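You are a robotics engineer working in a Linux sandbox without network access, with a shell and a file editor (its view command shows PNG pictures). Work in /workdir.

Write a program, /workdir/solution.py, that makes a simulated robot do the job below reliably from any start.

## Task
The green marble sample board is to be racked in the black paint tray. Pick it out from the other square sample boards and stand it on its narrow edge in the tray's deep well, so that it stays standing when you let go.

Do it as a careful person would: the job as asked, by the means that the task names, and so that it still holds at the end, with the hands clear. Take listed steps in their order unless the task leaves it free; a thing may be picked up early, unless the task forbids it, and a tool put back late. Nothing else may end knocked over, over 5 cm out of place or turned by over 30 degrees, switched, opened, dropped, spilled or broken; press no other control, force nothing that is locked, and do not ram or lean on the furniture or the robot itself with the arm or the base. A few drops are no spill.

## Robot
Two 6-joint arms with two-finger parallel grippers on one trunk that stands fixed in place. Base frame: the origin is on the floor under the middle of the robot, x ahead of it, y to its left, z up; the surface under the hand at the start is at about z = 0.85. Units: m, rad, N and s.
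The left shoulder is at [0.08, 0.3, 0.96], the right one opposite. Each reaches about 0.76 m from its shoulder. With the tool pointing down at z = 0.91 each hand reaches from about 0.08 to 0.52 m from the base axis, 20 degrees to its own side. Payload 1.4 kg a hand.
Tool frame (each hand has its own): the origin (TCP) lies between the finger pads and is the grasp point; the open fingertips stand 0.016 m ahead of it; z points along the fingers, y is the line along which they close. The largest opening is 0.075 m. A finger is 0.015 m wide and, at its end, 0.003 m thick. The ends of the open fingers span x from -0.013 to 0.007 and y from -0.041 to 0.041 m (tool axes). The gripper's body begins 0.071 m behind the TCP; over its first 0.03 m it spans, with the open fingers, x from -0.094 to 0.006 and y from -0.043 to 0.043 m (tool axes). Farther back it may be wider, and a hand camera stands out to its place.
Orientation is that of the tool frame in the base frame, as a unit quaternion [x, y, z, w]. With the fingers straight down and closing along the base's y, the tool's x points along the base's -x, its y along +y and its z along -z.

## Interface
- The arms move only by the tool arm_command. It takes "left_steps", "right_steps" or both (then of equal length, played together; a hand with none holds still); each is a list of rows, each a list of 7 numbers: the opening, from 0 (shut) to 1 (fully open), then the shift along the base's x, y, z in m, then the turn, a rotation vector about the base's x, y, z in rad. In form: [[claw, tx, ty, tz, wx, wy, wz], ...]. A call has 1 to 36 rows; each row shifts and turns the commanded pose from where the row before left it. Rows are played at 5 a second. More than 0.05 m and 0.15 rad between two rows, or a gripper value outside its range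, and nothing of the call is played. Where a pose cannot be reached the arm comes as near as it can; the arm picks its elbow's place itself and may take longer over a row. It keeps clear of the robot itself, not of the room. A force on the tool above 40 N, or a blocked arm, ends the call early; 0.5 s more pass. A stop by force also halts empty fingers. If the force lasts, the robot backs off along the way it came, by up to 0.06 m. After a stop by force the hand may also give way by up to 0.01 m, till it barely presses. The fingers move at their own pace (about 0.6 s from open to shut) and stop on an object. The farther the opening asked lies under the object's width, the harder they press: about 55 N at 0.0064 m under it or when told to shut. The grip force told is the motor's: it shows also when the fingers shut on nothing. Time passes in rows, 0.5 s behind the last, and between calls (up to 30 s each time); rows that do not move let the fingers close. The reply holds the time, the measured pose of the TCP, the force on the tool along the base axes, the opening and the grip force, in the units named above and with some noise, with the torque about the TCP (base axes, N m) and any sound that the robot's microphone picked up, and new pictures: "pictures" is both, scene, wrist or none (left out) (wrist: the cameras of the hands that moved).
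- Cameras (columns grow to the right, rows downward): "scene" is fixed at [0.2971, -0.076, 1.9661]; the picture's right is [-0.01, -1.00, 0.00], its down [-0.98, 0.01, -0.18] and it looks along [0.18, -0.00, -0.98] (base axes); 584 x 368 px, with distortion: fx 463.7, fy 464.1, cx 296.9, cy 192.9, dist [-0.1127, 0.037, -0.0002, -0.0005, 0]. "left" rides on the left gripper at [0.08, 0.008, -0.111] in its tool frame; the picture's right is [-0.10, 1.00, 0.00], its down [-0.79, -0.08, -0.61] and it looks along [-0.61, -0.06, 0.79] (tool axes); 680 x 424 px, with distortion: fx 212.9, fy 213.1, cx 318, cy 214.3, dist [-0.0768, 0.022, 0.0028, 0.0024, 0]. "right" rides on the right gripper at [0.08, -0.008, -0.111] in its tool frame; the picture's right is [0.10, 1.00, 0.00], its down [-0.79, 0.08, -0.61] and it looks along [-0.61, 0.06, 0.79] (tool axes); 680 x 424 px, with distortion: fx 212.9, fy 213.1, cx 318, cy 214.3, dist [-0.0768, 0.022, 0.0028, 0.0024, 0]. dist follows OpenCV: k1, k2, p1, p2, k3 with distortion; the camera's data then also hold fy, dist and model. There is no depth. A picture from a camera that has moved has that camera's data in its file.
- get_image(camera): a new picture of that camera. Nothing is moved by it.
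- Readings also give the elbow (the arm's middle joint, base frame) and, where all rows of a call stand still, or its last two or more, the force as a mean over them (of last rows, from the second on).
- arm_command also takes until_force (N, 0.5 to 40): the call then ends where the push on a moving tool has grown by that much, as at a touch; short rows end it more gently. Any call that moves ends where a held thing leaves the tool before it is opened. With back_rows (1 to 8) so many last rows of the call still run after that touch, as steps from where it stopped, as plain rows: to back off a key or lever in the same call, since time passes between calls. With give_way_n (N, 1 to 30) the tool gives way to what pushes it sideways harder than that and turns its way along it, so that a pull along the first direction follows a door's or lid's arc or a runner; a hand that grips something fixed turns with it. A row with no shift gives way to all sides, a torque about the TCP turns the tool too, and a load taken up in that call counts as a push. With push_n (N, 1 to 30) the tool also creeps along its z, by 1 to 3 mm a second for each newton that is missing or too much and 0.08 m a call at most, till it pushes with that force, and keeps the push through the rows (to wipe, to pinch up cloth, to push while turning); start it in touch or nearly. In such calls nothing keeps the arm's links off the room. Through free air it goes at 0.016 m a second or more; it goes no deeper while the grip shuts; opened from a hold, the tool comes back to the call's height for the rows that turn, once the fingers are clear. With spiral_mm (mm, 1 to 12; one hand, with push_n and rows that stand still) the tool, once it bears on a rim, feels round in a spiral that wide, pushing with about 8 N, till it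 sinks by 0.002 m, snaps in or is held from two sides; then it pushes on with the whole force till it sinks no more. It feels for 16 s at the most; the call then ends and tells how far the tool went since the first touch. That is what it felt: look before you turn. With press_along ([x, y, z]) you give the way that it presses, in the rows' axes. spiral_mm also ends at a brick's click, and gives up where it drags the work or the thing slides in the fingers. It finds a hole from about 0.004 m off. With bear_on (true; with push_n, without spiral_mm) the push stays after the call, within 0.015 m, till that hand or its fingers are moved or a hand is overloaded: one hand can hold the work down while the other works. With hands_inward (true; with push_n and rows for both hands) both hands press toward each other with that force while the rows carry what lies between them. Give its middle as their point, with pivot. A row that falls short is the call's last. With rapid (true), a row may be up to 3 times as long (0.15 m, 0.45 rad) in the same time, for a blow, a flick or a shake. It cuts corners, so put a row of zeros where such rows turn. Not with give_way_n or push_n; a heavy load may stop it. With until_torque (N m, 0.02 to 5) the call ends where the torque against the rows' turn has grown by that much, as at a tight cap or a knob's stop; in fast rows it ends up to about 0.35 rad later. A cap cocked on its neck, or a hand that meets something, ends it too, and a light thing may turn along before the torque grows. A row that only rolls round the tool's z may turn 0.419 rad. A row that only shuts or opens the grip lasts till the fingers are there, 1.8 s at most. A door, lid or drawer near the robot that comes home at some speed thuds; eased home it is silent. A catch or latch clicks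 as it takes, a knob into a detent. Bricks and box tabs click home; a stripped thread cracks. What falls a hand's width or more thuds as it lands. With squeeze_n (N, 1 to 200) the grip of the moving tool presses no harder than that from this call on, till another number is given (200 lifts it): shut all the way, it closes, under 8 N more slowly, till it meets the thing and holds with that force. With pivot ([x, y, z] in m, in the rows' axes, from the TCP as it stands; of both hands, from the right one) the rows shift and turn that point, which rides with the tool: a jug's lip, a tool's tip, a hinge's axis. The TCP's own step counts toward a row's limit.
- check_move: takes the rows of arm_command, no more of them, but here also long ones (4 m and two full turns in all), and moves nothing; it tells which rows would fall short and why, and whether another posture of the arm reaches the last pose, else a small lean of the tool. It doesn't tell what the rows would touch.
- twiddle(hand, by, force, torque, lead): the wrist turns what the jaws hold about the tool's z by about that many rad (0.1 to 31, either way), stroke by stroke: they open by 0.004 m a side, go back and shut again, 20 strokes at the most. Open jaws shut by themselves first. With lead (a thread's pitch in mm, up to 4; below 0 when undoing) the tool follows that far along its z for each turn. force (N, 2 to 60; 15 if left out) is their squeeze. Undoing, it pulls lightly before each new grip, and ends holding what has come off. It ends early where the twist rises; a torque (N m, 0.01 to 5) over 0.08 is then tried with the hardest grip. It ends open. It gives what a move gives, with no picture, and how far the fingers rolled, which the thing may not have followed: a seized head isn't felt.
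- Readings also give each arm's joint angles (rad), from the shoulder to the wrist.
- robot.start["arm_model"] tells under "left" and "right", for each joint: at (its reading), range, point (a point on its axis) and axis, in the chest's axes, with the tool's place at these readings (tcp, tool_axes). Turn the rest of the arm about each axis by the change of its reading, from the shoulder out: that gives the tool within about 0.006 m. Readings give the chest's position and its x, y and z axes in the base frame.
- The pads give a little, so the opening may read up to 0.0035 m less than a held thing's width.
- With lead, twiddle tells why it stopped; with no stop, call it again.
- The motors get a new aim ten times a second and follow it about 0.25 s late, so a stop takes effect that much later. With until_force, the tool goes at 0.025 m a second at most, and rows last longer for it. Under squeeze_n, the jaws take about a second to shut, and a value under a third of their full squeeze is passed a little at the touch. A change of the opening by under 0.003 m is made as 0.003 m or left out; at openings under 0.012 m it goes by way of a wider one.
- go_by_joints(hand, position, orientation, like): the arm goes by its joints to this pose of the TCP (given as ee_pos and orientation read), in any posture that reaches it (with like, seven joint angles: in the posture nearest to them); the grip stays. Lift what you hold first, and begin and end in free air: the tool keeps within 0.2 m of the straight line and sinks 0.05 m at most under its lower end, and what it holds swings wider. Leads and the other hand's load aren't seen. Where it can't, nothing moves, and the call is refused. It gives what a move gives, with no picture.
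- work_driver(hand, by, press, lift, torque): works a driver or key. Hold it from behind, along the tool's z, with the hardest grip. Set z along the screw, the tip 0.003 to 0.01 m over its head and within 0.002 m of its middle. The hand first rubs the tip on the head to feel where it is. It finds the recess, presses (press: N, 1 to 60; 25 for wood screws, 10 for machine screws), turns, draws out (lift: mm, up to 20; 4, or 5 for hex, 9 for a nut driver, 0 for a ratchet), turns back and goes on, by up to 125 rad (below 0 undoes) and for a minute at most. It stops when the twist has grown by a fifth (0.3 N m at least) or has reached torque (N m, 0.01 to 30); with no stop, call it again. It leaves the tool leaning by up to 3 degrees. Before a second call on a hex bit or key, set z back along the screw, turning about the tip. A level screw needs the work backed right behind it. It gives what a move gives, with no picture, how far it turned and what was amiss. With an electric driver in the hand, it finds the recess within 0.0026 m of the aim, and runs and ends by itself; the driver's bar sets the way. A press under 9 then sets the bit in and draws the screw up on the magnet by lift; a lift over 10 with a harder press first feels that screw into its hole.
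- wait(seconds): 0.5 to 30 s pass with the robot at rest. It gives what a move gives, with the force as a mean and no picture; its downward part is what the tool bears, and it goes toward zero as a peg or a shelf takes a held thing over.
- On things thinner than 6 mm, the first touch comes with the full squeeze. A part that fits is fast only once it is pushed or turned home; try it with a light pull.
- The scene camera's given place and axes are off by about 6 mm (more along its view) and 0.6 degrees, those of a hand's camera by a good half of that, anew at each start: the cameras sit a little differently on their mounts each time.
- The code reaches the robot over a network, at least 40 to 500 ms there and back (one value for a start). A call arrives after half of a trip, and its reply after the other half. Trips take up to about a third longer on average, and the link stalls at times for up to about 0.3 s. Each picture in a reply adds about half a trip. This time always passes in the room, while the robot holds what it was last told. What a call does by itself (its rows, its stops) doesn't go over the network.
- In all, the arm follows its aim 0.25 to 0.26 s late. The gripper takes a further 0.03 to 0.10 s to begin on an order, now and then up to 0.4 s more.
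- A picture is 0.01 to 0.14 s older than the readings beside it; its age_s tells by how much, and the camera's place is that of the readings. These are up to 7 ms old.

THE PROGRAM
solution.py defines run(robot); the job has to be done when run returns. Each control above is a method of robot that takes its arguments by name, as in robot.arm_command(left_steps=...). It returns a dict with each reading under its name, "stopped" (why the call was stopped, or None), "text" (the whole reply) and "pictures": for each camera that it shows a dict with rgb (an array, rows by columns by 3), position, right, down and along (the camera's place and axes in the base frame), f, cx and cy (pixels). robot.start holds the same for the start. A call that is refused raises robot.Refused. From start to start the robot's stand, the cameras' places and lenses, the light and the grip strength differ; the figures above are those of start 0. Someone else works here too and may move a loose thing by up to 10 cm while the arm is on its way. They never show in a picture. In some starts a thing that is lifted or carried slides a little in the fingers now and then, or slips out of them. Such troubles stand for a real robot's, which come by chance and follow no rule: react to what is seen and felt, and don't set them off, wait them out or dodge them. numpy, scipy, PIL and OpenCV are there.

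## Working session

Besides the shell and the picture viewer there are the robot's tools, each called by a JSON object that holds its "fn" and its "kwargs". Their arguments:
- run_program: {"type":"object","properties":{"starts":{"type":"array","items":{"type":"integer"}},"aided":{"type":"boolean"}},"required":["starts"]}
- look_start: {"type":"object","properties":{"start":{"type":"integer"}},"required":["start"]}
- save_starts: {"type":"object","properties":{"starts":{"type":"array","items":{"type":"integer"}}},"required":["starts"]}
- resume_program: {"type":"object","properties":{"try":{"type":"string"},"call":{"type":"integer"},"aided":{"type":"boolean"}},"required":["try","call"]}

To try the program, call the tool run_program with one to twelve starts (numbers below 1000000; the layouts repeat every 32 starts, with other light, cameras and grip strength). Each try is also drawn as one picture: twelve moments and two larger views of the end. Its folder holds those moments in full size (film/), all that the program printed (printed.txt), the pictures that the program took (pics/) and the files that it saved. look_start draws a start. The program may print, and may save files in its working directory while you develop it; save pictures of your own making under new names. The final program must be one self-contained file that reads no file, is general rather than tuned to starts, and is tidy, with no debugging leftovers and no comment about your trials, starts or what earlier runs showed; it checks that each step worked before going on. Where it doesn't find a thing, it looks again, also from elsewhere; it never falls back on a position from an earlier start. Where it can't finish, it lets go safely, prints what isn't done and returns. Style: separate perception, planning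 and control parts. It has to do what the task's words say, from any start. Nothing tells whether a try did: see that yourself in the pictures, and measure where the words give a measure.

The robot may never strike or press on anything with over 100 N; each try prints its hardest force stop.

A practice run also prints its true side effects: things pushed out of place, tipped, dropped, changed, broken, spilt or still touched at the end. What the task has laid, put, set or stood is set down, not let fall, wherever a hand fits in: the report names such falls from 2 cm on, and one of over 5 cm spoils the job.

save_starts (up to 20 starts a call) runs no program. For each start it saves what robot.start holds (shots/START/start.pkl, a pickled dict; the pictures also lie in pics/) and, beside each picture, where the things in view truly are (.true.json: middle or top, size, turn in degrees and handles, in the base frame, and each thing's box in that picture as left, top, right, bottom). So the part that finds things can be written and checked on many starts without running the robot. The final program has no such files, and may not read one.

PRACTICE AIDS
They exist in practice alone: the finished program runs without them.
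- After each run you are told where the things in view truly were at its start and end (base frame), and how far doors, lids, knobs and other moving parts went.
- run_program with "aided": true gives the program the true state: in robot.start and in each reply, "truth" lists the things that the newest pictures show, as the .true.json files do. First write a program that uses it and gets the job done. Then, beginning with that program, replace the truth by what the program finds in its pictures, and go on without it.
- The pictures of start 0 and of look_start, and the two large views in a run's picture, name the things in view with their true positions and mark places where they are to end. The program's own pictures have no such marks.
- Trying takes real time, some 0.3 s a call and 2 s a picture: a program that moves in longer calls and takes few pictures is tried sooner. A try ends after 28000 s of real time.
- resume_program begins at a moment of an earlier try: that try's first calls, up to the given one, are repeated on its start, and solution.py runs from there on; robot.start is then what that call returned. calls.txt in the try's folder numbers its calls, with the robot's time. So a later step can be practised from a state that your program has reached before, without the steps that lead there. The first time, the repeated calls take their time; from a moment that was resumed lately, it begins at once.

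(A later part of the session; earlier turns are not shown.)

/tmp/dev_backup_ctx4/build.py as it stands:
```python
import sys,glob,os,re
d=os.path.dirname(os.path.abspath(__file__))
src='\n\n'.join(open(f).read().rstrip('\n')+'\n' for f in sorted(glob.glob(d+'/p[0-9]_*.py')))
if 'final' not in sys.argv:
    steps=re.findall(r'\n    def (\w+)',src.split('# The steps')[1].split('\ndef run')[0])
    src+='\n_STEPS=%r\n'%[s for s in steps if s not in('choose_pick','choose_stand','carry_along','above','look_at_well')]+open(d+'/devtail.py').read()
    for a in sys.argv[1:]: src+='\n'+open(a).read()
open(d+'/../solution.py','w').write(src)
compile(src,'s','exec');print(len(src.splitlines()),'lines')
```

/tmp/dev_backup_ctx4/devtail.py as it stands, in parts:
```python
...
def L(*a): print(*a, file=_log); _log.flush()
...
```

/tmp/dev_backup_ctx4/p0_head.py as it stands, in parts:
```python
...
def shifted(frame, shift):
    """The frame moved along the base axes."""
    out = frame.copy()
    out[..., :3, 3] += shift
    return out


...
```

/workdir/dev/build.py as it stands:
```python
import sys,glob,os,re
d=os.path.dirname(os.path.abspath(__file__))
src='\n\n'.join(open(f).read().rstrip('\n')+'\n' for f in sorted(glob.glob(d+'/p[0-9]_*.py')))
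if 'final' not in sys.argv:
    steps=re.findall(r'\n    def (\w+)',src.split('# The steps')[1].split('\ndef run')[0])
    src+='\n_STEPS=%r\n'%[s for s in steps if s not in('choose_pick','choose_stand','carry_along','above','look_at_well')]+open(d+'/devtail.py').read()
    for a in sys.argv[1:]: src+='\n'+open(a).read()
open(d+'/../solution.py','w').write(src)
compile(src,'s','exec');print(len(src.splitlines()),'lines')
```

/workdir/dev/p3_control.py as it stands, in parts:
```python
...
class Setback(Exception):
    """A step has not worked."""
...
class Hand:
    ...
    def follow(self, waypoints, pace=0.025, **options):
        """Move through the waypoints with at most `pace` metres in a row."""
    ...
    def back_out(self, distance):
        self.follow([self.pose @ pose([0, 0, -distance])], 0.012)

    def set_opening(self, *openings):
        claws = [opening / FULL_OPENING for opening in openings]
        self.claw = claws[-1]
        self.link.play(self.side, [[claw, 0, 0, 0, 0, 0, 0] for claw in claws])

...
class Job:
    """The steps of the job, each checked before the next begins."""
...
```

View /workdir/runs/023_start202/film.png

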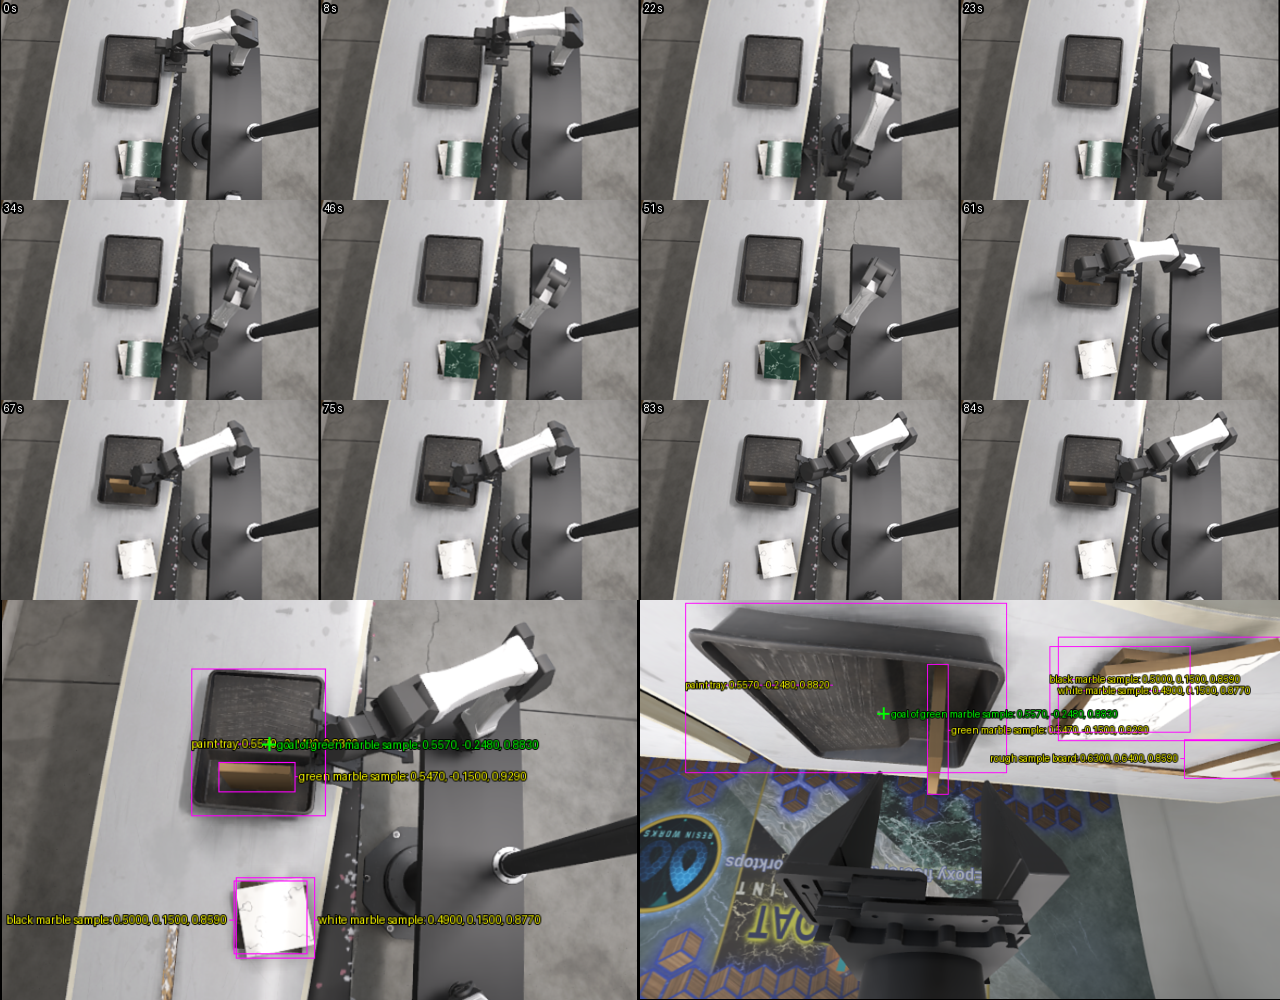

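```bash
cd /workdir/runs/023_start202; sed -n '/== lift/,$p' log.txt | cut -c1-190
```

```text
== lift
  #22 t48.4 r n7 cmd[ 0  0 72][0. 0. 0.] p[0.4134 0.0912 0.952 ] w0.0177 g57.0 F[1.5, 1.7, -6.6] 
      T green [0.458, 0.147, 0.926] -87.0 18 [0.886, 0.966]
  #23 t50.0 r n3 cmd[ 5  6 12][ 6.7 -4.1 -1.1] p[0.4172 0.0984 0.9642] w0.0177 g56.7 F[-2.8, -3.3, -1.0] 
      T green [0.463, 0.156, 0.946] -88.0 13 [0.915, 0.976]
  #24 get_image {'camera': 'right'}
    fit board s0.012 share0.98 n112 e7 moved[1 3 6]r[ 0.7 -0.5  1.9]
    grasp [-51 -57  -5]r[-81.3  48.1 -48. ] depth 0.0278 board [466 157 955]r[-3.1 12.1  1.5]
== carry
  #25 get_image {'camera': 'scene'}
    scene tray [ 576 -255  850]r[ 0.   0.  -0.5]
    stand [ 0 96 79]r[ 69.3  69.3 -69.3]
  #26 t54.2 r n8 cmd[  61 -132   20][ 0. -0. -0.] p[ 0.4796 -0.0306  0.9772] w0.0177 g56.8 F[2.2, 3.6, -6.0] 
      T green [0.528, 0.027, 0.958] -91.0 15 [0.925, 0.99]
  #27 t57.6 r n12 cmd[ 31 -99  85][ 13.8  29.  -38.5] p[ 0.505  -0.127   1.0746] w0.0177 g57.0 F[-6.0, -3.9, -7.5] 
      T green [0.57, -0.107, 1.031] -131.0 44 [0.968, 1.095]
  #28 t60.9 r n12 cmd[  9 -27  19][ 42.4  15.6 -48.4] p[ 0.513  -0.1566  1.0941] w0.0177 g56.6 F[4.3, 2.1, 0.9] 
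      T green [0.572, -0.159, 1.039] -179.0 84 [0.963, 1.114]
  #29 get_image {'camera': 'scene'}
    scene tray None
    stand [ 0 96 79]r[ 69.3  69.3 -69.3]
  #30 get_image {'camera': 'right'}
    fit board s0.012 share0.97 n58 e4 moved[ 6 -3  0]r[ 0.1  0.1 -8. ]
    grasp [-49 -62  -5]r[-83.6  41.8 -42. ] depth 0.0248 board [ 573 -167 1043]r[ 64.5  66.3 -74.4]
    fit tray_ s0.02 share1.00 n80 e3 moved[-25  -2  -6]r[ 0.1 -0.3 -1. ]
    tray True [ 551 -257  851]r[ 0.1 -0.3 -1.5] board in tray [ 21  90 192] tilts [-83.5  -2.6   5.9] foot 0.1087
== lower
== enter_well
    stand [ 0 96 79]r[ 69.3  69.3 -69.3]
  #31 t64.9 r n6 cmd[-23   2 -60][ 5.9 -2.8 -0.6] p[ 0.488  -0.1566  1.031 ] w0.0177 g57.2 F[5.7, 3.7, 0.6] 
      T green [0.548, -0.156, 0.977] 180.0 89 [0.899, 1.054]
  #32 get_image {'camera': 'right'}
    fit board s0.012 share0.95 n57 e4 moved[3 2 0]r[ 0.1  0.1 -1.1]
    grasp [-51 -65  -5]r[-84.   40.8 -41.2] depth 0.0220 board [ 551 -164  978]r[ 69.6  69.2 -72.4]
    fit tray_ s0.006 share1.00 n89 e3 moved[-1  0  0]r[0.1 0.1 0. ]
    tray True [ 550 -256  851]r[ 0.2 -0.2 -1.5] board in tray [ -1  93 127] tilts [-87.9  -2.    0.7] foot 0.0455
  #33 t67.5 r n4 cmd[ -1   2 -35][ 0.7 -2.   0.6] p[ 0.4862 -0.1552  0.9964] w0.0177 g57.2 F[8.5, 3.4, -0.4] 
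      T green [0.548, -0.155, 0.944] 180.0 90 [0.864, 1.024]
  #34 get_image {'camera': 'right'}
    fit board s0.012 share0.93 n56 e4 moved[1 1 0]r[-0.  -0.2 -0.4]
    grasp [-51 -66  -5]r[-84.1  40.7 -40.8] depth 0.0211 board [ 552 -162  945]r[ 70.7  68.9 -70.6]
    fit tray_ s0.006 share1.00 n85 e3 moved[0 1 0]r[0.1 0.1 0.1]
    tray True [ 550 -255  851]r[ 0.3 -0.1 -1.3] board in tray [ 0 94 93] tilts [-89.7  -0.3  -0. ] foot 0.0138
  #35 t70.8 r n7 cmd[  0   2 -27][-0.  -0.3  0.4] p[ 0.4922 -0.1525  0.9854] w0.0177 g57.2 F[4.9, 1.9, 3.7] 
      T green [0.556, -0.151, 0.937] 180.0 91 [0.854, 1.021]
      T paint [0.557, -0.248, 0.882] -91.0 0 [0.85, 0.915]
  #36 get_image {'camera': 'right'}
      T green [0.557, -0.151, 0.937] 180.0 91 [0.854, 1.021]
    fit board s0.012 share0.97 n58 e4 moved[0 0 0]r[ 0.2 -0.  -0.3]
    grasp [-51 -66  -4]r[-84.4  40.4 -40.6] depth 0.0210 board [ 560 -157  938]r[ 72.7  67.7 -67.9]
    fit tray_ s0.006 share1.00 n84 e3 moved[ 6  3 -1]r[ 0.2  0.1 -0.8]
    tray True [ 556 -253  850]r[ 0.5  0.  -2.1] board in tray [ 1 96 87] tilts [-87.3   2.5  -1. ] foot 0.0044
== release
  #37 t74.9 r n10 cmd[0 0 0][0. 0. 0.] p[ 0.4967 -0.1513  0.9873] w0.0748 g0.1 F[2.5, 1.5, 1.1] 
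      T green [0.547, -0.15, 0.929] -179.0 90 [0.854, 1.004]
  #38 t76.8 r n5 cmd[-34  -1  37][0. 0. 0.] p[ 0.4658 -0.1522  1.0229] w0.0748 g0.1 F[2.4, -0.2, -1.1] 
  #39 t79.4 r n8 cmd[-72   0  49][-1.4  4.2 -0.6] p[ 0.3928 -0.1526  1.0719] w0.0748 g0.1 F[0.4, -1.5, -2.7] 
== confirm
  #40 get_image {'camera': 'right'}
    fit board s0.006 share1.00 n114 e7 moved[11 -5  0]r[-1.2 -1.2 -1.3]
    fit tray_ s0.006 share0.96 n131 e4 moved[-2 -1  0]r[-0.1 -0.1  0.1]
    racked True [-1 98 76] [-88.9   1.1   0.1]
  #41 wait {'seconds': 1.5}
  #42 get_image {'camera': 'scene'}
```

```bash
cd /workdir/dev; cat falls.py; python3 falls.py 018 019 020 021 022 | cut -c1-260
```

```text
import glob,re,sys,json,numpy as np
for a in sys.argv[1:]:
  rows=[]
  for d in glob.glob(f'/workdir/runs/{a}_start*'):
    L=open(d+'/log.txt').read()
    if 'DROP' not in L: print(d,'no drop'); continue
    pre,post=L.split('!! DROP at ');k=int(post.split()[0]);first=post.split('== approach')[0]
    def last(n,t):
        m=re.findall(r'T %s (\[.*?\]) (\S+) (\S+) (\[.*?\])'%n,t)[-1]; return np.array(json.loads(m[0])),float(m[1]),int(m[2]),json.loads(m[3])
    t0=last('paint',pre);t1=last('paint',pre+first);g=last('green',pre+first);g0=last('green',pre);w0=last('white',pre);w1=last('white',pre+first)
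    mm=lambda v:np.round(v*1000).astype(int).tolist()
    rows.append((k,f"{d.split('/')[-1]} spot {k} from {mm(g0[0]-t0[0])} t{g0[2]} -> in tray frame {mm(g[0]-t1[0])} yaw{g[1]:.0f} tilt{g[2]} z{g[3]} tray moved {mm(t1[0]-t0[0])[:2]} {t1[1]-t0[1]:.0f} white {mm(w1[0]-w0[0])[:2]}"))
  for r in sorted(rows): print(r[1])
018_start122 spot 2 from [-51, 368, 44] t15 -> in tray frame [-1, 96, 47] yaw-180 tilt90 z[0.854, 1.004] tray moved [0, 0] 0 white [0, 0]
018_start121 spot 3 from [-35, 339, 48] t14 -> in tray frame [-4, 345, 13] yaw-91 tilt0 z[0.886, 0.904] tray moved [0, 0] 0 white [0, 0]
018_start125 spot 9 from [-26, 217, 110] t22 -> in tray frame [19, 103, 14] yaw179 tilt27 z[0.854, 0.938] tray moved [0, -5] -1 white [0, 0]
018_start120 spot 10 from [3, 200, 121] t31 -> in tray frame [-30, 270, -23] yaw-91 tilt0 z[0.85, 0.868] tray moved [3, -85] 3 white [0, 0]
018_start123 spot 10 from [-8, 190, 124] t30 -> in tray frame [36, 103, 14] yaw179 tilt27 z[0.854, 0.938] tray moved [-1, 0] -1 white [0, 0]
018_start124 spot 10 from [-7, 174, 125] t30 -> in tray frame [-36, 104, 14] yaw180 tilt27 z[0.854, 0.938] tray moved [-1, -13] 0 white [0, 0]
/workdir/runs/019_start131 no drop
/workdir/runs/019_start133 no drop
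/workdir/runs/019_start132 no drop
/workdir/runs/019_start134 no drop
/workdir/runs/019_start130 no drop
/workdir/runs/019_start135 no drop
/workdir/runs/020_start141 no drop
/workdir/runs/020_start137 no drop
/workdir/runs/020_start144 no drop
/workdir/runs/020_start136 no drop
/workdir/runs/020_start139 no drop
/workdir/runs/020_start143 no drop
/workdir/runs/020_start140 no drop
/workdir/runs/020_start147 no drop
/workdir/runs/020_start142 no drop
/workdir/runs/020_start146 no drop
/workdir/runs/020_start145 no drop
/workdir/runs/020_start138 no drop
021_start153 spot 6 from [-1, 281, 98] t12 -> in tray frame [4, 293, 2] yaw-113 tilt14 z[0.85, 0.918] tray moved [0, 0] 0 white [0, 0]
021_start151 spot 7 from [-17, 251, 105] t14 -> in tray frame [-30, 239, -23] yaw-89 tilt0 z[0.85, 0.868] tray moved [0, -5] 1 white [0, 3]
021_start154 spot 8 from [14, 235, 106] t20 -> in tray frame [41, 288, -2] yaw99 tilt165 z[0.85, 0.909] tray moved [0, 0] 0 white [-1, 0]
021_start160 spot 8 from [3, 235, 101] t18 -> in tray frame [-46, 305, 2] yaw105 tilt160 z[0.85, 0.918] tray moved [4, -9] -2 white [0, 1]
021_start150 spot 10 from [-26, 202, 139] t31 -> in tray frame [-18, 104, 14] yaw180 tilt27 z[0.854, 0.938] tray moved [5, 9] 0 white [0, 0]
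021_start152 spot 12 from [-12, 157, 149] t46 -> in tray frame [-8, 225, 17] yaw-162 tilt25 z[0.85, 0.948] tray moved [-1, -10] 1 white [0, 0]
021_start157 spot 13 from [-13, 119, 150] t54 -> in tray frame [-20, 105, 14] yaw176 tilt27 z[0.854, 0.938] tray moved [-1, 1] -4 white [0, 0]
021_start155 spot 14 from [0, 98, 169] t60 -> in tray frame [-9, 86, 47] yaw153 tilt90 z[0.854, 1.004] tray moved [6, -6] 1 white [0, 0]
021_start158 spot 15 from [-6, 88, 170] t68 -> in tray frame [-41, -1, 7] yaw177 tilt172 z[0.868, 0.91] tray moved [-30, -5] 4 white [0, 0]
021_start159 spot 16 from [-18, 108, 158] t72 -> in tray frame [-25, 7, 6] yaw-143 tilt172 z[0.864, 0.911] tray moved [-47, 20] 8 white [0, 0]
021_start156 spot 17 from [-25, 108, 178] t79 -> in tray frame [21, 51, -1] yaw-164 tilt169 z[0.854, 0.907] tray moved [7, 2] -1 white [0, 0]
021_start161 spot 18 from [-11, 83, 159] t91 -> in tray frame [30, 87, 47] yaw-180 tilt90 z[0.854, 1.004] tray moved [-2, -1] 0 white [0, 0]
022_start162 spot 3 from [-70, 342, 70] t15 -> in tray frame [-42, 95, 47] yaw-180 tilt90 z[0.854, 1.004] tray moved [0, 0] 0 white [0, 0]
022_start164 spot 5 from [-49, 297, 73] t14 -> in tray frame [1, 97, 47] yaw-180 tilt90 z[0.854, 1.004] tray moved [0, 0] 0 white [0, 0]
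022_start163 spot 6 from [-52, 280, 89] t12 -> in tray frame [-54, 257, -1] yaw-113 tilt12 z[0.85, 0.912] tray moved [0, -1] 0 white [-1, 2]
022_start167 spot 6 from [-58, 282, 80] t14 -> in tray frame [-48, 273, 1] yaw-115 tilt13 z[0.85, 0.916] tray moved [0, 0] 0 white [0, 0]
022_start169 spot 8 from [-43, 234, 106] t18 -> in tray frame [-482, 407, -837] yaw-32 tilt24 z[0.0, 0.091] tray moved [0, -3] 0 white [0, 1]
022_start165 spot 9 from [-43, 222, 114] t23 -> in tray frame [-22, 295, 2] yaw87 tilt164 z[0.85, 0.919] tray moved [0, -1] 0 white [1, 2]
022_start166 spot 9 from [-54, 217, 124] t25 -> in tray frame [-39, 229, 15] yaw-73 tilt25 z[0.85, 0.943] tray moved [3, -14] 2 white [0, 0]
022_start168 spot 9 from [-17, 213, 121] t24 -> in tray frame [-67, 275, -3] yaw109 tilt165 z[0.85, 0.908] tray moved [2, -18] -2 white [0, 0]
```

```bash
cd /workdir/dev; cat > x_lay.py <<'EOF'
# shove the tray aside with the held board, and leave the board flat on the table
import hashlib
_first=[True]
_ca=Job.carry_along
def _dropalong(self,path):
    if not _first[0]: return _ca(self,path)
    _first[0]=False
    hand,scene=self.hand,self.scene
    h=int(hashlib.md5(hand.link.robot.start['pictures']['scene']['rgb'].tobytes()).hexdigest(),16)
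    dx=[0.02,0.04,0.06][h%3]
    scene.tray_home=scene.overhead.tray
    p=hand.pose
    L('!! DROP at',h%3)
    try:
        hand.follow([shifted(p,[dx,-0.06,0.0]),shifted(p,[dx,-0.11,-0.03]),shifted(p,[dx,-0.2,-0.035])],0.012)
        hand.follow([shifted(p,[dx,-0.2,-0.05])],0.012)
        hand.set_opening(0.05,0.05); hand.back_out(0.07)
    except Setback: pass
    hand.set_opening(0)
    raise Setback('dropped')
Job.carry_along=_dropalong
EOF
python3 build.py x_lay.py
```

```text
1522 lines
```

{"fn": "run_program", "kwargs": {"starts": [212,213,214,215], "aided": true}}

```text
start 212: the program ran to its end; ended at 231 s after 116 calls; force stops 0; side effects: paint tray was pushed out of place; picture: runs/024_start212/film.png
truly, at the start (base frame, m): green marble sample middle [0.46, 0.1, 0.895], turned -90.0 degrees; paint tray middle [0.55, -0.3, 0.882], turned -90.0 degrees; white marble sample middle [0.49, 0.1, 0.877], turned -75.0 degrees; black marble sample middle [0.5, 0.1, 0.859], turned -90.0 degrees; long stirring stick middle [0.72, 0.4, 0.854], turned -90.0 degrees; rough sample board middle [0.63, 0.59, 0.859], turned -90.0 degrees
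truly, at the end (base frame, m): green marble sample middle [0.535, 0.076, 0.895], turned -127.0 degrees; paint tray middle [0.568, -0.385, 0.882], turned -87.0 degrees; white marble sample middle [0.49, 0.1, 0.877], turned -75.0 degrees; black marble sample middle [0.5, 0.1, 0.859], turned -90.0 degrees; rough sample board middle [0.63, 0.59, 0.859], turned -90.0 degrees
Attempt 1: dropped.
Attempt 2: the well is out of reach with this grip.
Attempt 3: the hand's camera did not find the green board.
Attempt 4: the board was not seen in the fingers.
Attempt 5: the board was not seen in the fingers.
Attempt 6: the board was not seen in the fingers.
Not done: the green board has not been stood in the tray's well.

start 213: the program ran to its end; ended at 248 s after 144 calls; force stops 0; side effects: none; picture: runs/024_start213/film.png
truly, at the start (base frame, m): green marble sample middle [0.41, 0.1, 0.895], turned -90.0 degrees; paint tray middle [0.503, -0.3, 0.882], turned -90.0 degrees; white marble sample middle [0.44, 0.1, 0.877], turned -75.0 degrees; black marble sample middle [0.45, 0.1, 0.859], turned -90.0 degrees; long stirring stick middle [0.67, 0.4, 0.854], turned -90.0 degrees; rough sample board middle [0.58, 0.59, 0.859], turned -90.0 degrees
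truly, at the end (base frame, m): green marble sample middle [0.349, -0.083, 0.859], turned -96.0 degrees; paint tray middle [0.507, -0.341, 0.882], turned -86.0 degrees; white marble sample middle [0.44, 0.1, 0.877], turned -75.0 degrees; black marble sample middle [0.45, 0.1, 0.859], turned -90.0 degrees; rough sample board middle [0.58, 0.59, 0.859], turned -90.0 degrees; long stirring stick middle [0.67, 0.4, 0.854], turned -90.0 degrees
Attempt 1: dropped.
Attempt 2: the fallen board had to be drawn to the table's edge first.
Attempt 3: the fingers could not be brought into line with the board.
Attempt 4: the fingers could not be brought into line with the board.
Attempt 5: the fingers could not be brought into line with the board.
Attempt 6: the fingers could not be brought into line with the board.
Not done: the green board has not been stood in the tray's well.

start 214: the program ran to its end; ended at 217 s after 118 calls; force stops 0; side effects: none; picture: runs/024_start214/film.png
truly, at the start (base frame, m): green marble sample middle [0.41, 0.15, 0.895], turned -90.0 degrees; paint tray middle [0.5, -0.25, 0.882], turned -90.0 degrees; white marble sample middle [0.44, 0.15, 0.877], turned -75.0 degrees; black marble sample middle [0.45, 0.15, 0.859], turned -90.0 degrees; long stirring stick middle [0.67, 0.45, 0.854], turned -90.0 degrees; rough sample board middle [0.58, 0.64, 0.859], turned -90.0 degrees
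truly, at the end (base frame, m): green marble sample middle [0.344, -0.025, 0.859], turned -105.0 degrees; paint tray middle [0.502, -0.287, 0.882], turned -89.0 degrees; white marble sample middle [0.44, 0.15, 0.877], turned -75.0 degrees; black marble sample middle [0.45, 0.15, 0.859], turned -90.0 degrees; rough sample board middle [0.58, 0.64, 0.859], turned -90.0 degrees; long stirring stick middle [0.67, 0.45, 0.854], turned -90.0 degrees
Attempt 1: dropped.
Attempt 2: the fallen board had to be drawn to the table's edge first.
Attempt 3: the fingers could not be brought into line with the board.
Attempt 4: the fingers could not be brought into line with the board.
Attempt 5: the fingers could not be brought into line with the board.
Attempt 6: the arm did not get to its place.
Not done: the green board has not been stood in the tray's well.

start 215: the program ran to its end; ended at 226 s after 124 calls; force stops 0; side effects: none; picture: runs/024_start215/film.png
truly, at the start (base frame, m): green marble sample middle [0.46, 0.1, 0.895], turned -90.0 degrees; paint tray middle [0.55, -0.3, 0.882], turned -90.0 degrees; white marble sample middle [0.49, 0.1, 0.877], turned -75.0 degrees; black marble sample middle [0.5, 0.1, 0.859], turned -90.0 degrees; long stirring stick middle [0.72, 0.4, 0.854], turned -90.0 degrees; rough sample board middle [0.63, 0.59, 0.859], turned -90.0 degrees
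truly, at the end (base frame, m): green marble sample middle [0.552, -0.218, 0.929], turned -175.0 degrees; paint tray middle [0.559, -0.312, 0.882], turned -85.0 degrees; white marble sample middle [0.49, 0.1, 0.877], turned -75.0 degrees; black marble sample middle [0.5, 0.1, 0.859], turned -90.0 degrees; rough sample board middle [0.63, 0.59, 0.859], turned -90.0 degrees
Attempt 1: dropped.
Attempt 2: the fallen board had to be drawn to the table's edge first.
Attempt 3: the fallen board had to be drawn to the table's edge first.
Done: the green board stands on its edge in the tray's well.
```

```bash
cd /workdir/runs/024_start213; sed -n '/DROP/,$p' log.txt | grep -v "fit board" | cut -c1-200 | sed -n 1,125p
```

```text
!! DROP at 2
  #30 t51.3 r n21 cmd[  60 -200  -35][0. 0. 0.] p[ 0.4081 -0.1363  0.9343] w0.0177 g52.9 F[2.1, 3.7, -4.1] 
      T green [0.465, -0.085, 0.9] -90.0 18 [0.866, 0.934]
      T paint [0.506, -0.329, 0.882] -88.0 0 [0.85, 0.915]
  #31 t52.4 r n2 cmd[ 4 -3 -5][-1.3 -3.3  1.1] p[ 0.4147 -0.1384  0.9347] w0.0177 g53.0 F[1.2, 2.6, -0.2] 
      T green [0.472, -0.086, 0.903] -88.0 14 [0.874, 0.932]
      T paint [0.507, -0.331, 0.882] -88.0 0 [0.85, 0.915]
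  #32 t53.6 r n2 cmd[0 0 0][0. 0. 0.] p[ 0.416  -0.1377  0.9422] w0.0499 g1.1 F[-0.5, 2.0, 0.5] 
      T green [0.471, -0.084, 0.888] -87.0 17 [0.85, 0.926]
  #33 t55.5 r n6 cmd[-64 -26   8][0. 0. 0.] p[ 0.3565 -0.1626  0.9584] w0.0499 g0.3 F[2.6, 1.0, -3.6] 
      T green [0.451, -0.098, 0.89] -91.0 22 [0.85, 0.929]
      T paint [0.506, -0.338, 0.882] -87.0 0 [0.85, 0.915]
  #34 t56.8 r n1 cmd[0 0 0][0. 0. 0.] p[ 0.3571 -0.1631  0.9679] w0.0 g40.1 F[1.4, 0.6, -2.8] 
      T green [0.447, -0.1, 0.859] -91.0 0 [0.85, 0.868]
      T paint [0.507, -0.341, 0.882] -86.0 0 [0.85, 0.915]
!! setback dropped
== withdraw
  #35 t57.6 r n8 cmd[-84 -33   6][0. 0. 0.] p[ 0.3571 -0.1632  0.9679] w0.0 g40.6 F[0.8, 0.2, -2.2]  right hand out of reach, approached as far as the arm can
== look_over_bench
  #36 t59.1 l n4 cmd[-1  1 -6][-0.6  0.2 -0.3] p[0.2797 0.42   0.9902] w0.075 g0.0 F[-1.1, -2.5, -0.8] 
  #37 t66.3 r n32 cmd[ -77 -257   22][ 35.5  81.5 -91.2] p[ 0.2788 -0.4201  0.9921] w0.0 g40.8 F[-1.9, 1.9, -2.0] 
  #38 get_image {'camera': 'scene'}
    scene tray [ 515 -336  850]r[0.  0.  4.3]
    scene standing None
    scene board [447 -92 895]r[ 0.   0.  -0.6]
    racked False [-49 248  45] [ 0.  0. 90.]
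== approach
== go_to_board
  #39 t68.5 r n1 cmd[0 0 0][0. 0. 0.] p[ 0.2788 -0.4204  0.9922] w0.0595 g0.0 F[-0.1, 0.6, -0.4] 
    pick ('[-44 -30  10]r[-89.3  62.5 -48.8]', np.float64(0.03799999999999999))
  #40 t74.6 r n19 cmd[ 36 300   2][-44.4 -41.7  81.1] p[ 0.3167 -0.1206  0.9912] w0.0595 g0.1 F[0.2, 2.7, 0.4] 
  #41 get_image {'camera': 'scene'}
    scene tray [ 515 -337  850]r[0.  0.  4.3]
    scene board [441 -92 895]r[ 0.   0.  -0.5]
== pick_of_fallen
  #42 get_image {'camera': 'right'}
  #43 get_image {'camera': 'scene'}
    board [433 -85 864]r[3.  0.4 0.8] tips [[-91, -28, 149], [-114, -26, 94]] sup ['[-14 196  18]r[-0.  -0.  16.8]', '[  2 200   0]r[-0.  -0.   1.2]']
    pick None
== draw_to_edge
  #44 t79.8 r n1 cmd[0 0 0][0. 0. 0.] p[ 0.3166 -0.1208  0.9913] w0.0397 g0.2 F[0.3, 1.5, 0.1] 
  #45 t83.5 r n15 cmd[117  27 -41][ 64.   34.2 -62.8] p[ 0.4325 -0.0933  0.9552] w0.0397 g0.0 F[-6.0, -3.5, -2.8] 
  #46 get_image {'camera': 'right'}
    board [446 -84 864]r[ 3.2 -1.6  1. ] tips [[-5, -26, 80], [-1, 14, 77]] sup 
  #47 t86.9 r n11 cmd[107   1 -20][ 0.7  0.6 -0. ] p[ 0.541  -0.0905  0.9394] w0.0397 g0.0 F[-8.4, -3.8, -2.1] 
  #48 t88.0 r n1 cmd[-2 -1 -4][-0.6  0.9  0.5] p[ 0.5601 -0.0824  0.9364] w0.0397 g0.0 F[-9.5, -4.3, -3.6] 
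  #49 t90.5 r n9 cmd[-21  -9 -61][-2.2  4.5 -0.2] p[ 0.5239 -0.0991  0.8656] w0.0397 g0.0 F[11.7, 5.5, 0.6] 
  #50 t92.0 r n4 cmd[-21  10   9][ 2.  -4.7 -0.3] p[ 0.5062 -0.0955  0.8767] w0.0397 g0.4 F[8.2, 1.6, 0.9] 
      T green [0.426, -0.097, 0.859] -95.0 0 [0.85, 0.868]
  #51 t93.8 r n6 cmd[-40  10  -2][0.7 0.5 0.6] p[ 0.4677 -0.0846  0.8765] w0.0397 g0.5 F[7.0, 2.5, 2.6] 
      T green [0.39, -0.087, 0.859] -96.0 0 [0.85, 0.868]
  #52 t95.5 r n5 cmd[-39   2  -2][0.2 0.3 0.1] p[ 0.4297 -0.08    0.877 ] w0.0397 g0.0 F[7.5, 3.6, 1.7] 
      T green [0.352, -0.083, 0.859] -96.0 0 [0.85, 0.868]
  #53 t97.5 r n6 cmd[15 -1 60][0. 0. 0.] p[ 0.4303 -0.0822  0.9309] w0.0397 g0.1 F[-5.8, -4.8, -2.4] 
      T green [0.349, -0.083, 0.859] -96.0 0 [0.85, 0.868]
!! setback the fallen board had to be drawn to the table's edge first
== withdraw
  #54 t99.8 r n8 cmd[-28   3  86][0. 0. 0.] p[ 0.4043 -0.0794  1.0118] w0.0397 g0.0 F[-2.7, -3.6, -4.0] 
== look_over_bench
  #55 t101.3 l n4 cmd[1 0 0][0.3 0.5 0.3] p[0.2797 0.42   0.9902] w0.075 g0.1 F[0.5, 1.1, 0.4] 
  #56 t106.4 r n22 cmd[-124 -341  -22][ 1.2 17.3  3.6] p[ 0.2807 -0.4183  0.9957] w0.0397 g0.2 F[3.9, -1.6, 1.6] 
  #57 get_image {'camera': 'scene'}
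    scene tray [ 514 -336  850]r[0.  0.  4.2]
    scene standing None
    scene board [347 -72 895]r[ 0.  0. -5.]
    racked False [-148  275   45] [ 0.  0. 90.]
== approach
== go_to_board
  #58 t108.4 r n1 cmd[0 0 0][0. 0. 0.] p[ 0.2805 -0.4182  0.9956] w0.0595 g0.1 F[2.1, 0.7, 0.5] 
    pick ('[-37  41   8]r[-93.2  53.8 -42. ]', np.float64(0.044))
  #59 t115.8 r n23 cmd[-60 399  -3][-40.8 -36.3  92.5] p[ 0.2184 -0.0221  0.9949] w0.0595 g0.0 F[0.4, 0.7, -0.1] 
  #60 get_image {'camera': 'scene'}
    scene tray [ 515 -336  850]r[0.  0.  4.3]
    scene board [347 -72 895]r[ 0.   0.  -4.8]
== pick_of_fallen
  #61 get_image {'camera': 'right'}
  #62 get_image {'camera': 'scene'}
    board [329 -68 850]r[ 2.8  1.9 -5.8] tips [[-94, 46, 161], [-115, 43, 106]] sup ['[ 68 188  18]r[-0.  0. 22.]', '[ 83 193   0]r[-0.   0.   6.4]']
    pick ('[-53  -6  12]r[-89.3  62.5 -48.8]', np.float64(0.028999999999999984))
  #63 t122.2 r n7 cmd[-21 -39 -59][  3.5   8.2 -11.8] p[ 0.1971 -0.0558  0.9387] w0.0595 g0.1 F[0.6, 0.2, 1.3] 
  #64 t123.8 r n5 cmd[  0  -5 -48][ -4.2 -15.8  -1. ] p[ 0.1972 -0.0667  0.8963] w0.0595 g0.1 F[1.9, -2.5, 1.0]  right hand out of reach, approached as far as the arm can
  #65 get_image {'camera': 'right'}
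    board [328 -75 846]r[ 2.4  2.4 -6.1] tips [[-109, -5, 69], [-125, -1, 12]] sup ['[ 68 188  18]r[-0.  0. 22.]', '[ 83 193   0]r[-0.   0.   6.4]']
    pick ('[-53  -6  12]r[-89.3  62.5 -48.8]', np.float64(0.028999999999999984))
== grip
  #66 t127.8 r n12 cmd[ 25  -4 -34][ 0.5 -3.2 29.5] p[ 0.1974 -0.0649  0.8964] w0.0595 g0.1 F[1.4, -0.2, -0.2]  right hand out of reach, approached as far as the arm can
  #67 get_image {'camera': 'right'}
    board [328 -75 846]r[ 2.4  2.4 -6.1] tips [[-109, -3, 69], [-125, 1, 12]] sup 
  #68 t129.1 r n11 cmd[ 41  -7 -35][ 0.2 -3.  29.3] p[ 0.1973 -0.0649  0.8964] w0.0595 g0.0 F[0.0, -0.5, 2.0]  right hand out of reach, approached as far as the arm can
  #69 get_image {'camera': 'right'}
    board [328 -75 846]r[ 2.4  2.3 -6. ] tips [[-109, -3, 69], [-125, 1, 12]] sup 
  #70 t130.4 r n11 cmd[ 41  -7 -35][ 0.2 -3.1 29.4] p[ 0.1973 -0.0649  0.8964] w0.0595 g0.2 F[0.3, -0.6, 1.4]  right hand out of reach, approached as far as the arm can
  #71 get_image {'camera': 'right'}
    board [328 -76 846]r[ 2.3  2.3 -6.2] tips [[-109, -3, 69], [-125, 1, 12]] sup 
  #72 t131.7 r n11 cmd[ 41  -7 -35][ 0.1 -3.1 29.2] p[ 0.1973 -0.0649  0.8964] w0.0595 g0.0 F[0.3, -0.5, 1.3]  right hand out of reach, approached as far as the arm can
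  #73 get_image {'camera': 'right'}
    board [327 -75 846]r[ 2.3  2.3 -6.2] tips [[-109, -3, 69], [-125, 1, 12]] sup 
  #74 t132.9 r n11 cmd[ 41  -7 -35][ 0.2 -3.1 29.2] p[ 0.1973 -0.0649  0.8964] w0.0595 g0.1 F[0.5, -0.1, 1.0]  right hand out of reach, approached as far as the arm can
  #75 get_image {'camera': 'right'}
    board [328 -75 846]r[ 2.4  2.3 -6.2] tips [[-109, -3, 69], [-125, 1, 12]] sup 
!! setback the fingers could not be brought into line with the board
== withdraw
  #76 t135.1 r n8 cmd[-83  22  29][0. 0. 0.] p[ 0.1578 -0.0551  0.9121] w0.0595 g0.1 F[2.6, -3.1, 0.3]  right hand out of reach, approached as far as the arm can
== look_over_bench
  #77 t136.6 l n4 cmd[0 0 0][0.3 0.3 0.1] p[0.2797 0.4201 0.9901] w0.075 g0.1 F[-1.4, 0.1, 0.1] 
  #78 t142.3 r n25 cmd[ 122 -365   78][ 47.6  30.5 -85.9] p[ 0.276  -0.4185  0.986 ] w0.0595 g0.1 F[1.3, -0.2, -0.1] 
  #79 get_image {'camera': 'scene'}
    scene tray [ 514 -336  850]r[0.  0.  4.2]
    scene standing None
    scene board [347 -72 895]r[ 0.  0. -5.]
    racked False [-148  275   45] [ 0.  0. 90.]
== approach
== go_to_board
  #80 t144.4 r n1 cmd[0 0 0][0. 0. 0.] p[ 0.276  -0.4185  0.9861] w0.0595 g0.0 F[1.7, -0.3, -0.7] 
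    pick ('[-37  41   8]r[-93.2  53.8 -42. ]', np.float64(0.044))
  #81 t151.9 r n23 cmd[-56 399   7][-39.8 -37.1  92.5] p[ 0.2228 -0.0204  0.9966] w0.0595 g0.1 F[-0.7, 1.0, 0.4] 
  #82 get_image {'camera': 'scene'}
    scene tray [ 515 -336  850]r[0.  0.  4.3]
    scene board [347 -72 895]r[ 0.  0. -5.]
== pick_of_fallen
  #83 get_image {'camera': 'right'}
  #84 get_image {'camera': 'scene'}
    board [329 -67 850]r[ 2.3  2.2 -5.8] tips [[-91, 46, 162], [-112, 44, 106]] sup ['[ 68 188  18]r[-0.  0. 22.]', '[ 83 193   0]r[-0.   0.   6.4]']
    pick ('[-53  -6  12]r[-89.3  62.5 -48.8]', np.float64(0.028999999999999984))
  #85 t159.7 r n7 cmd[-25 -40 -59][  3.1   9.  -12.1] p[ 0.1978 -0.0555  0.9387] w0.0595 g0.1 F[0.5, 0.3, 1.2] 
```

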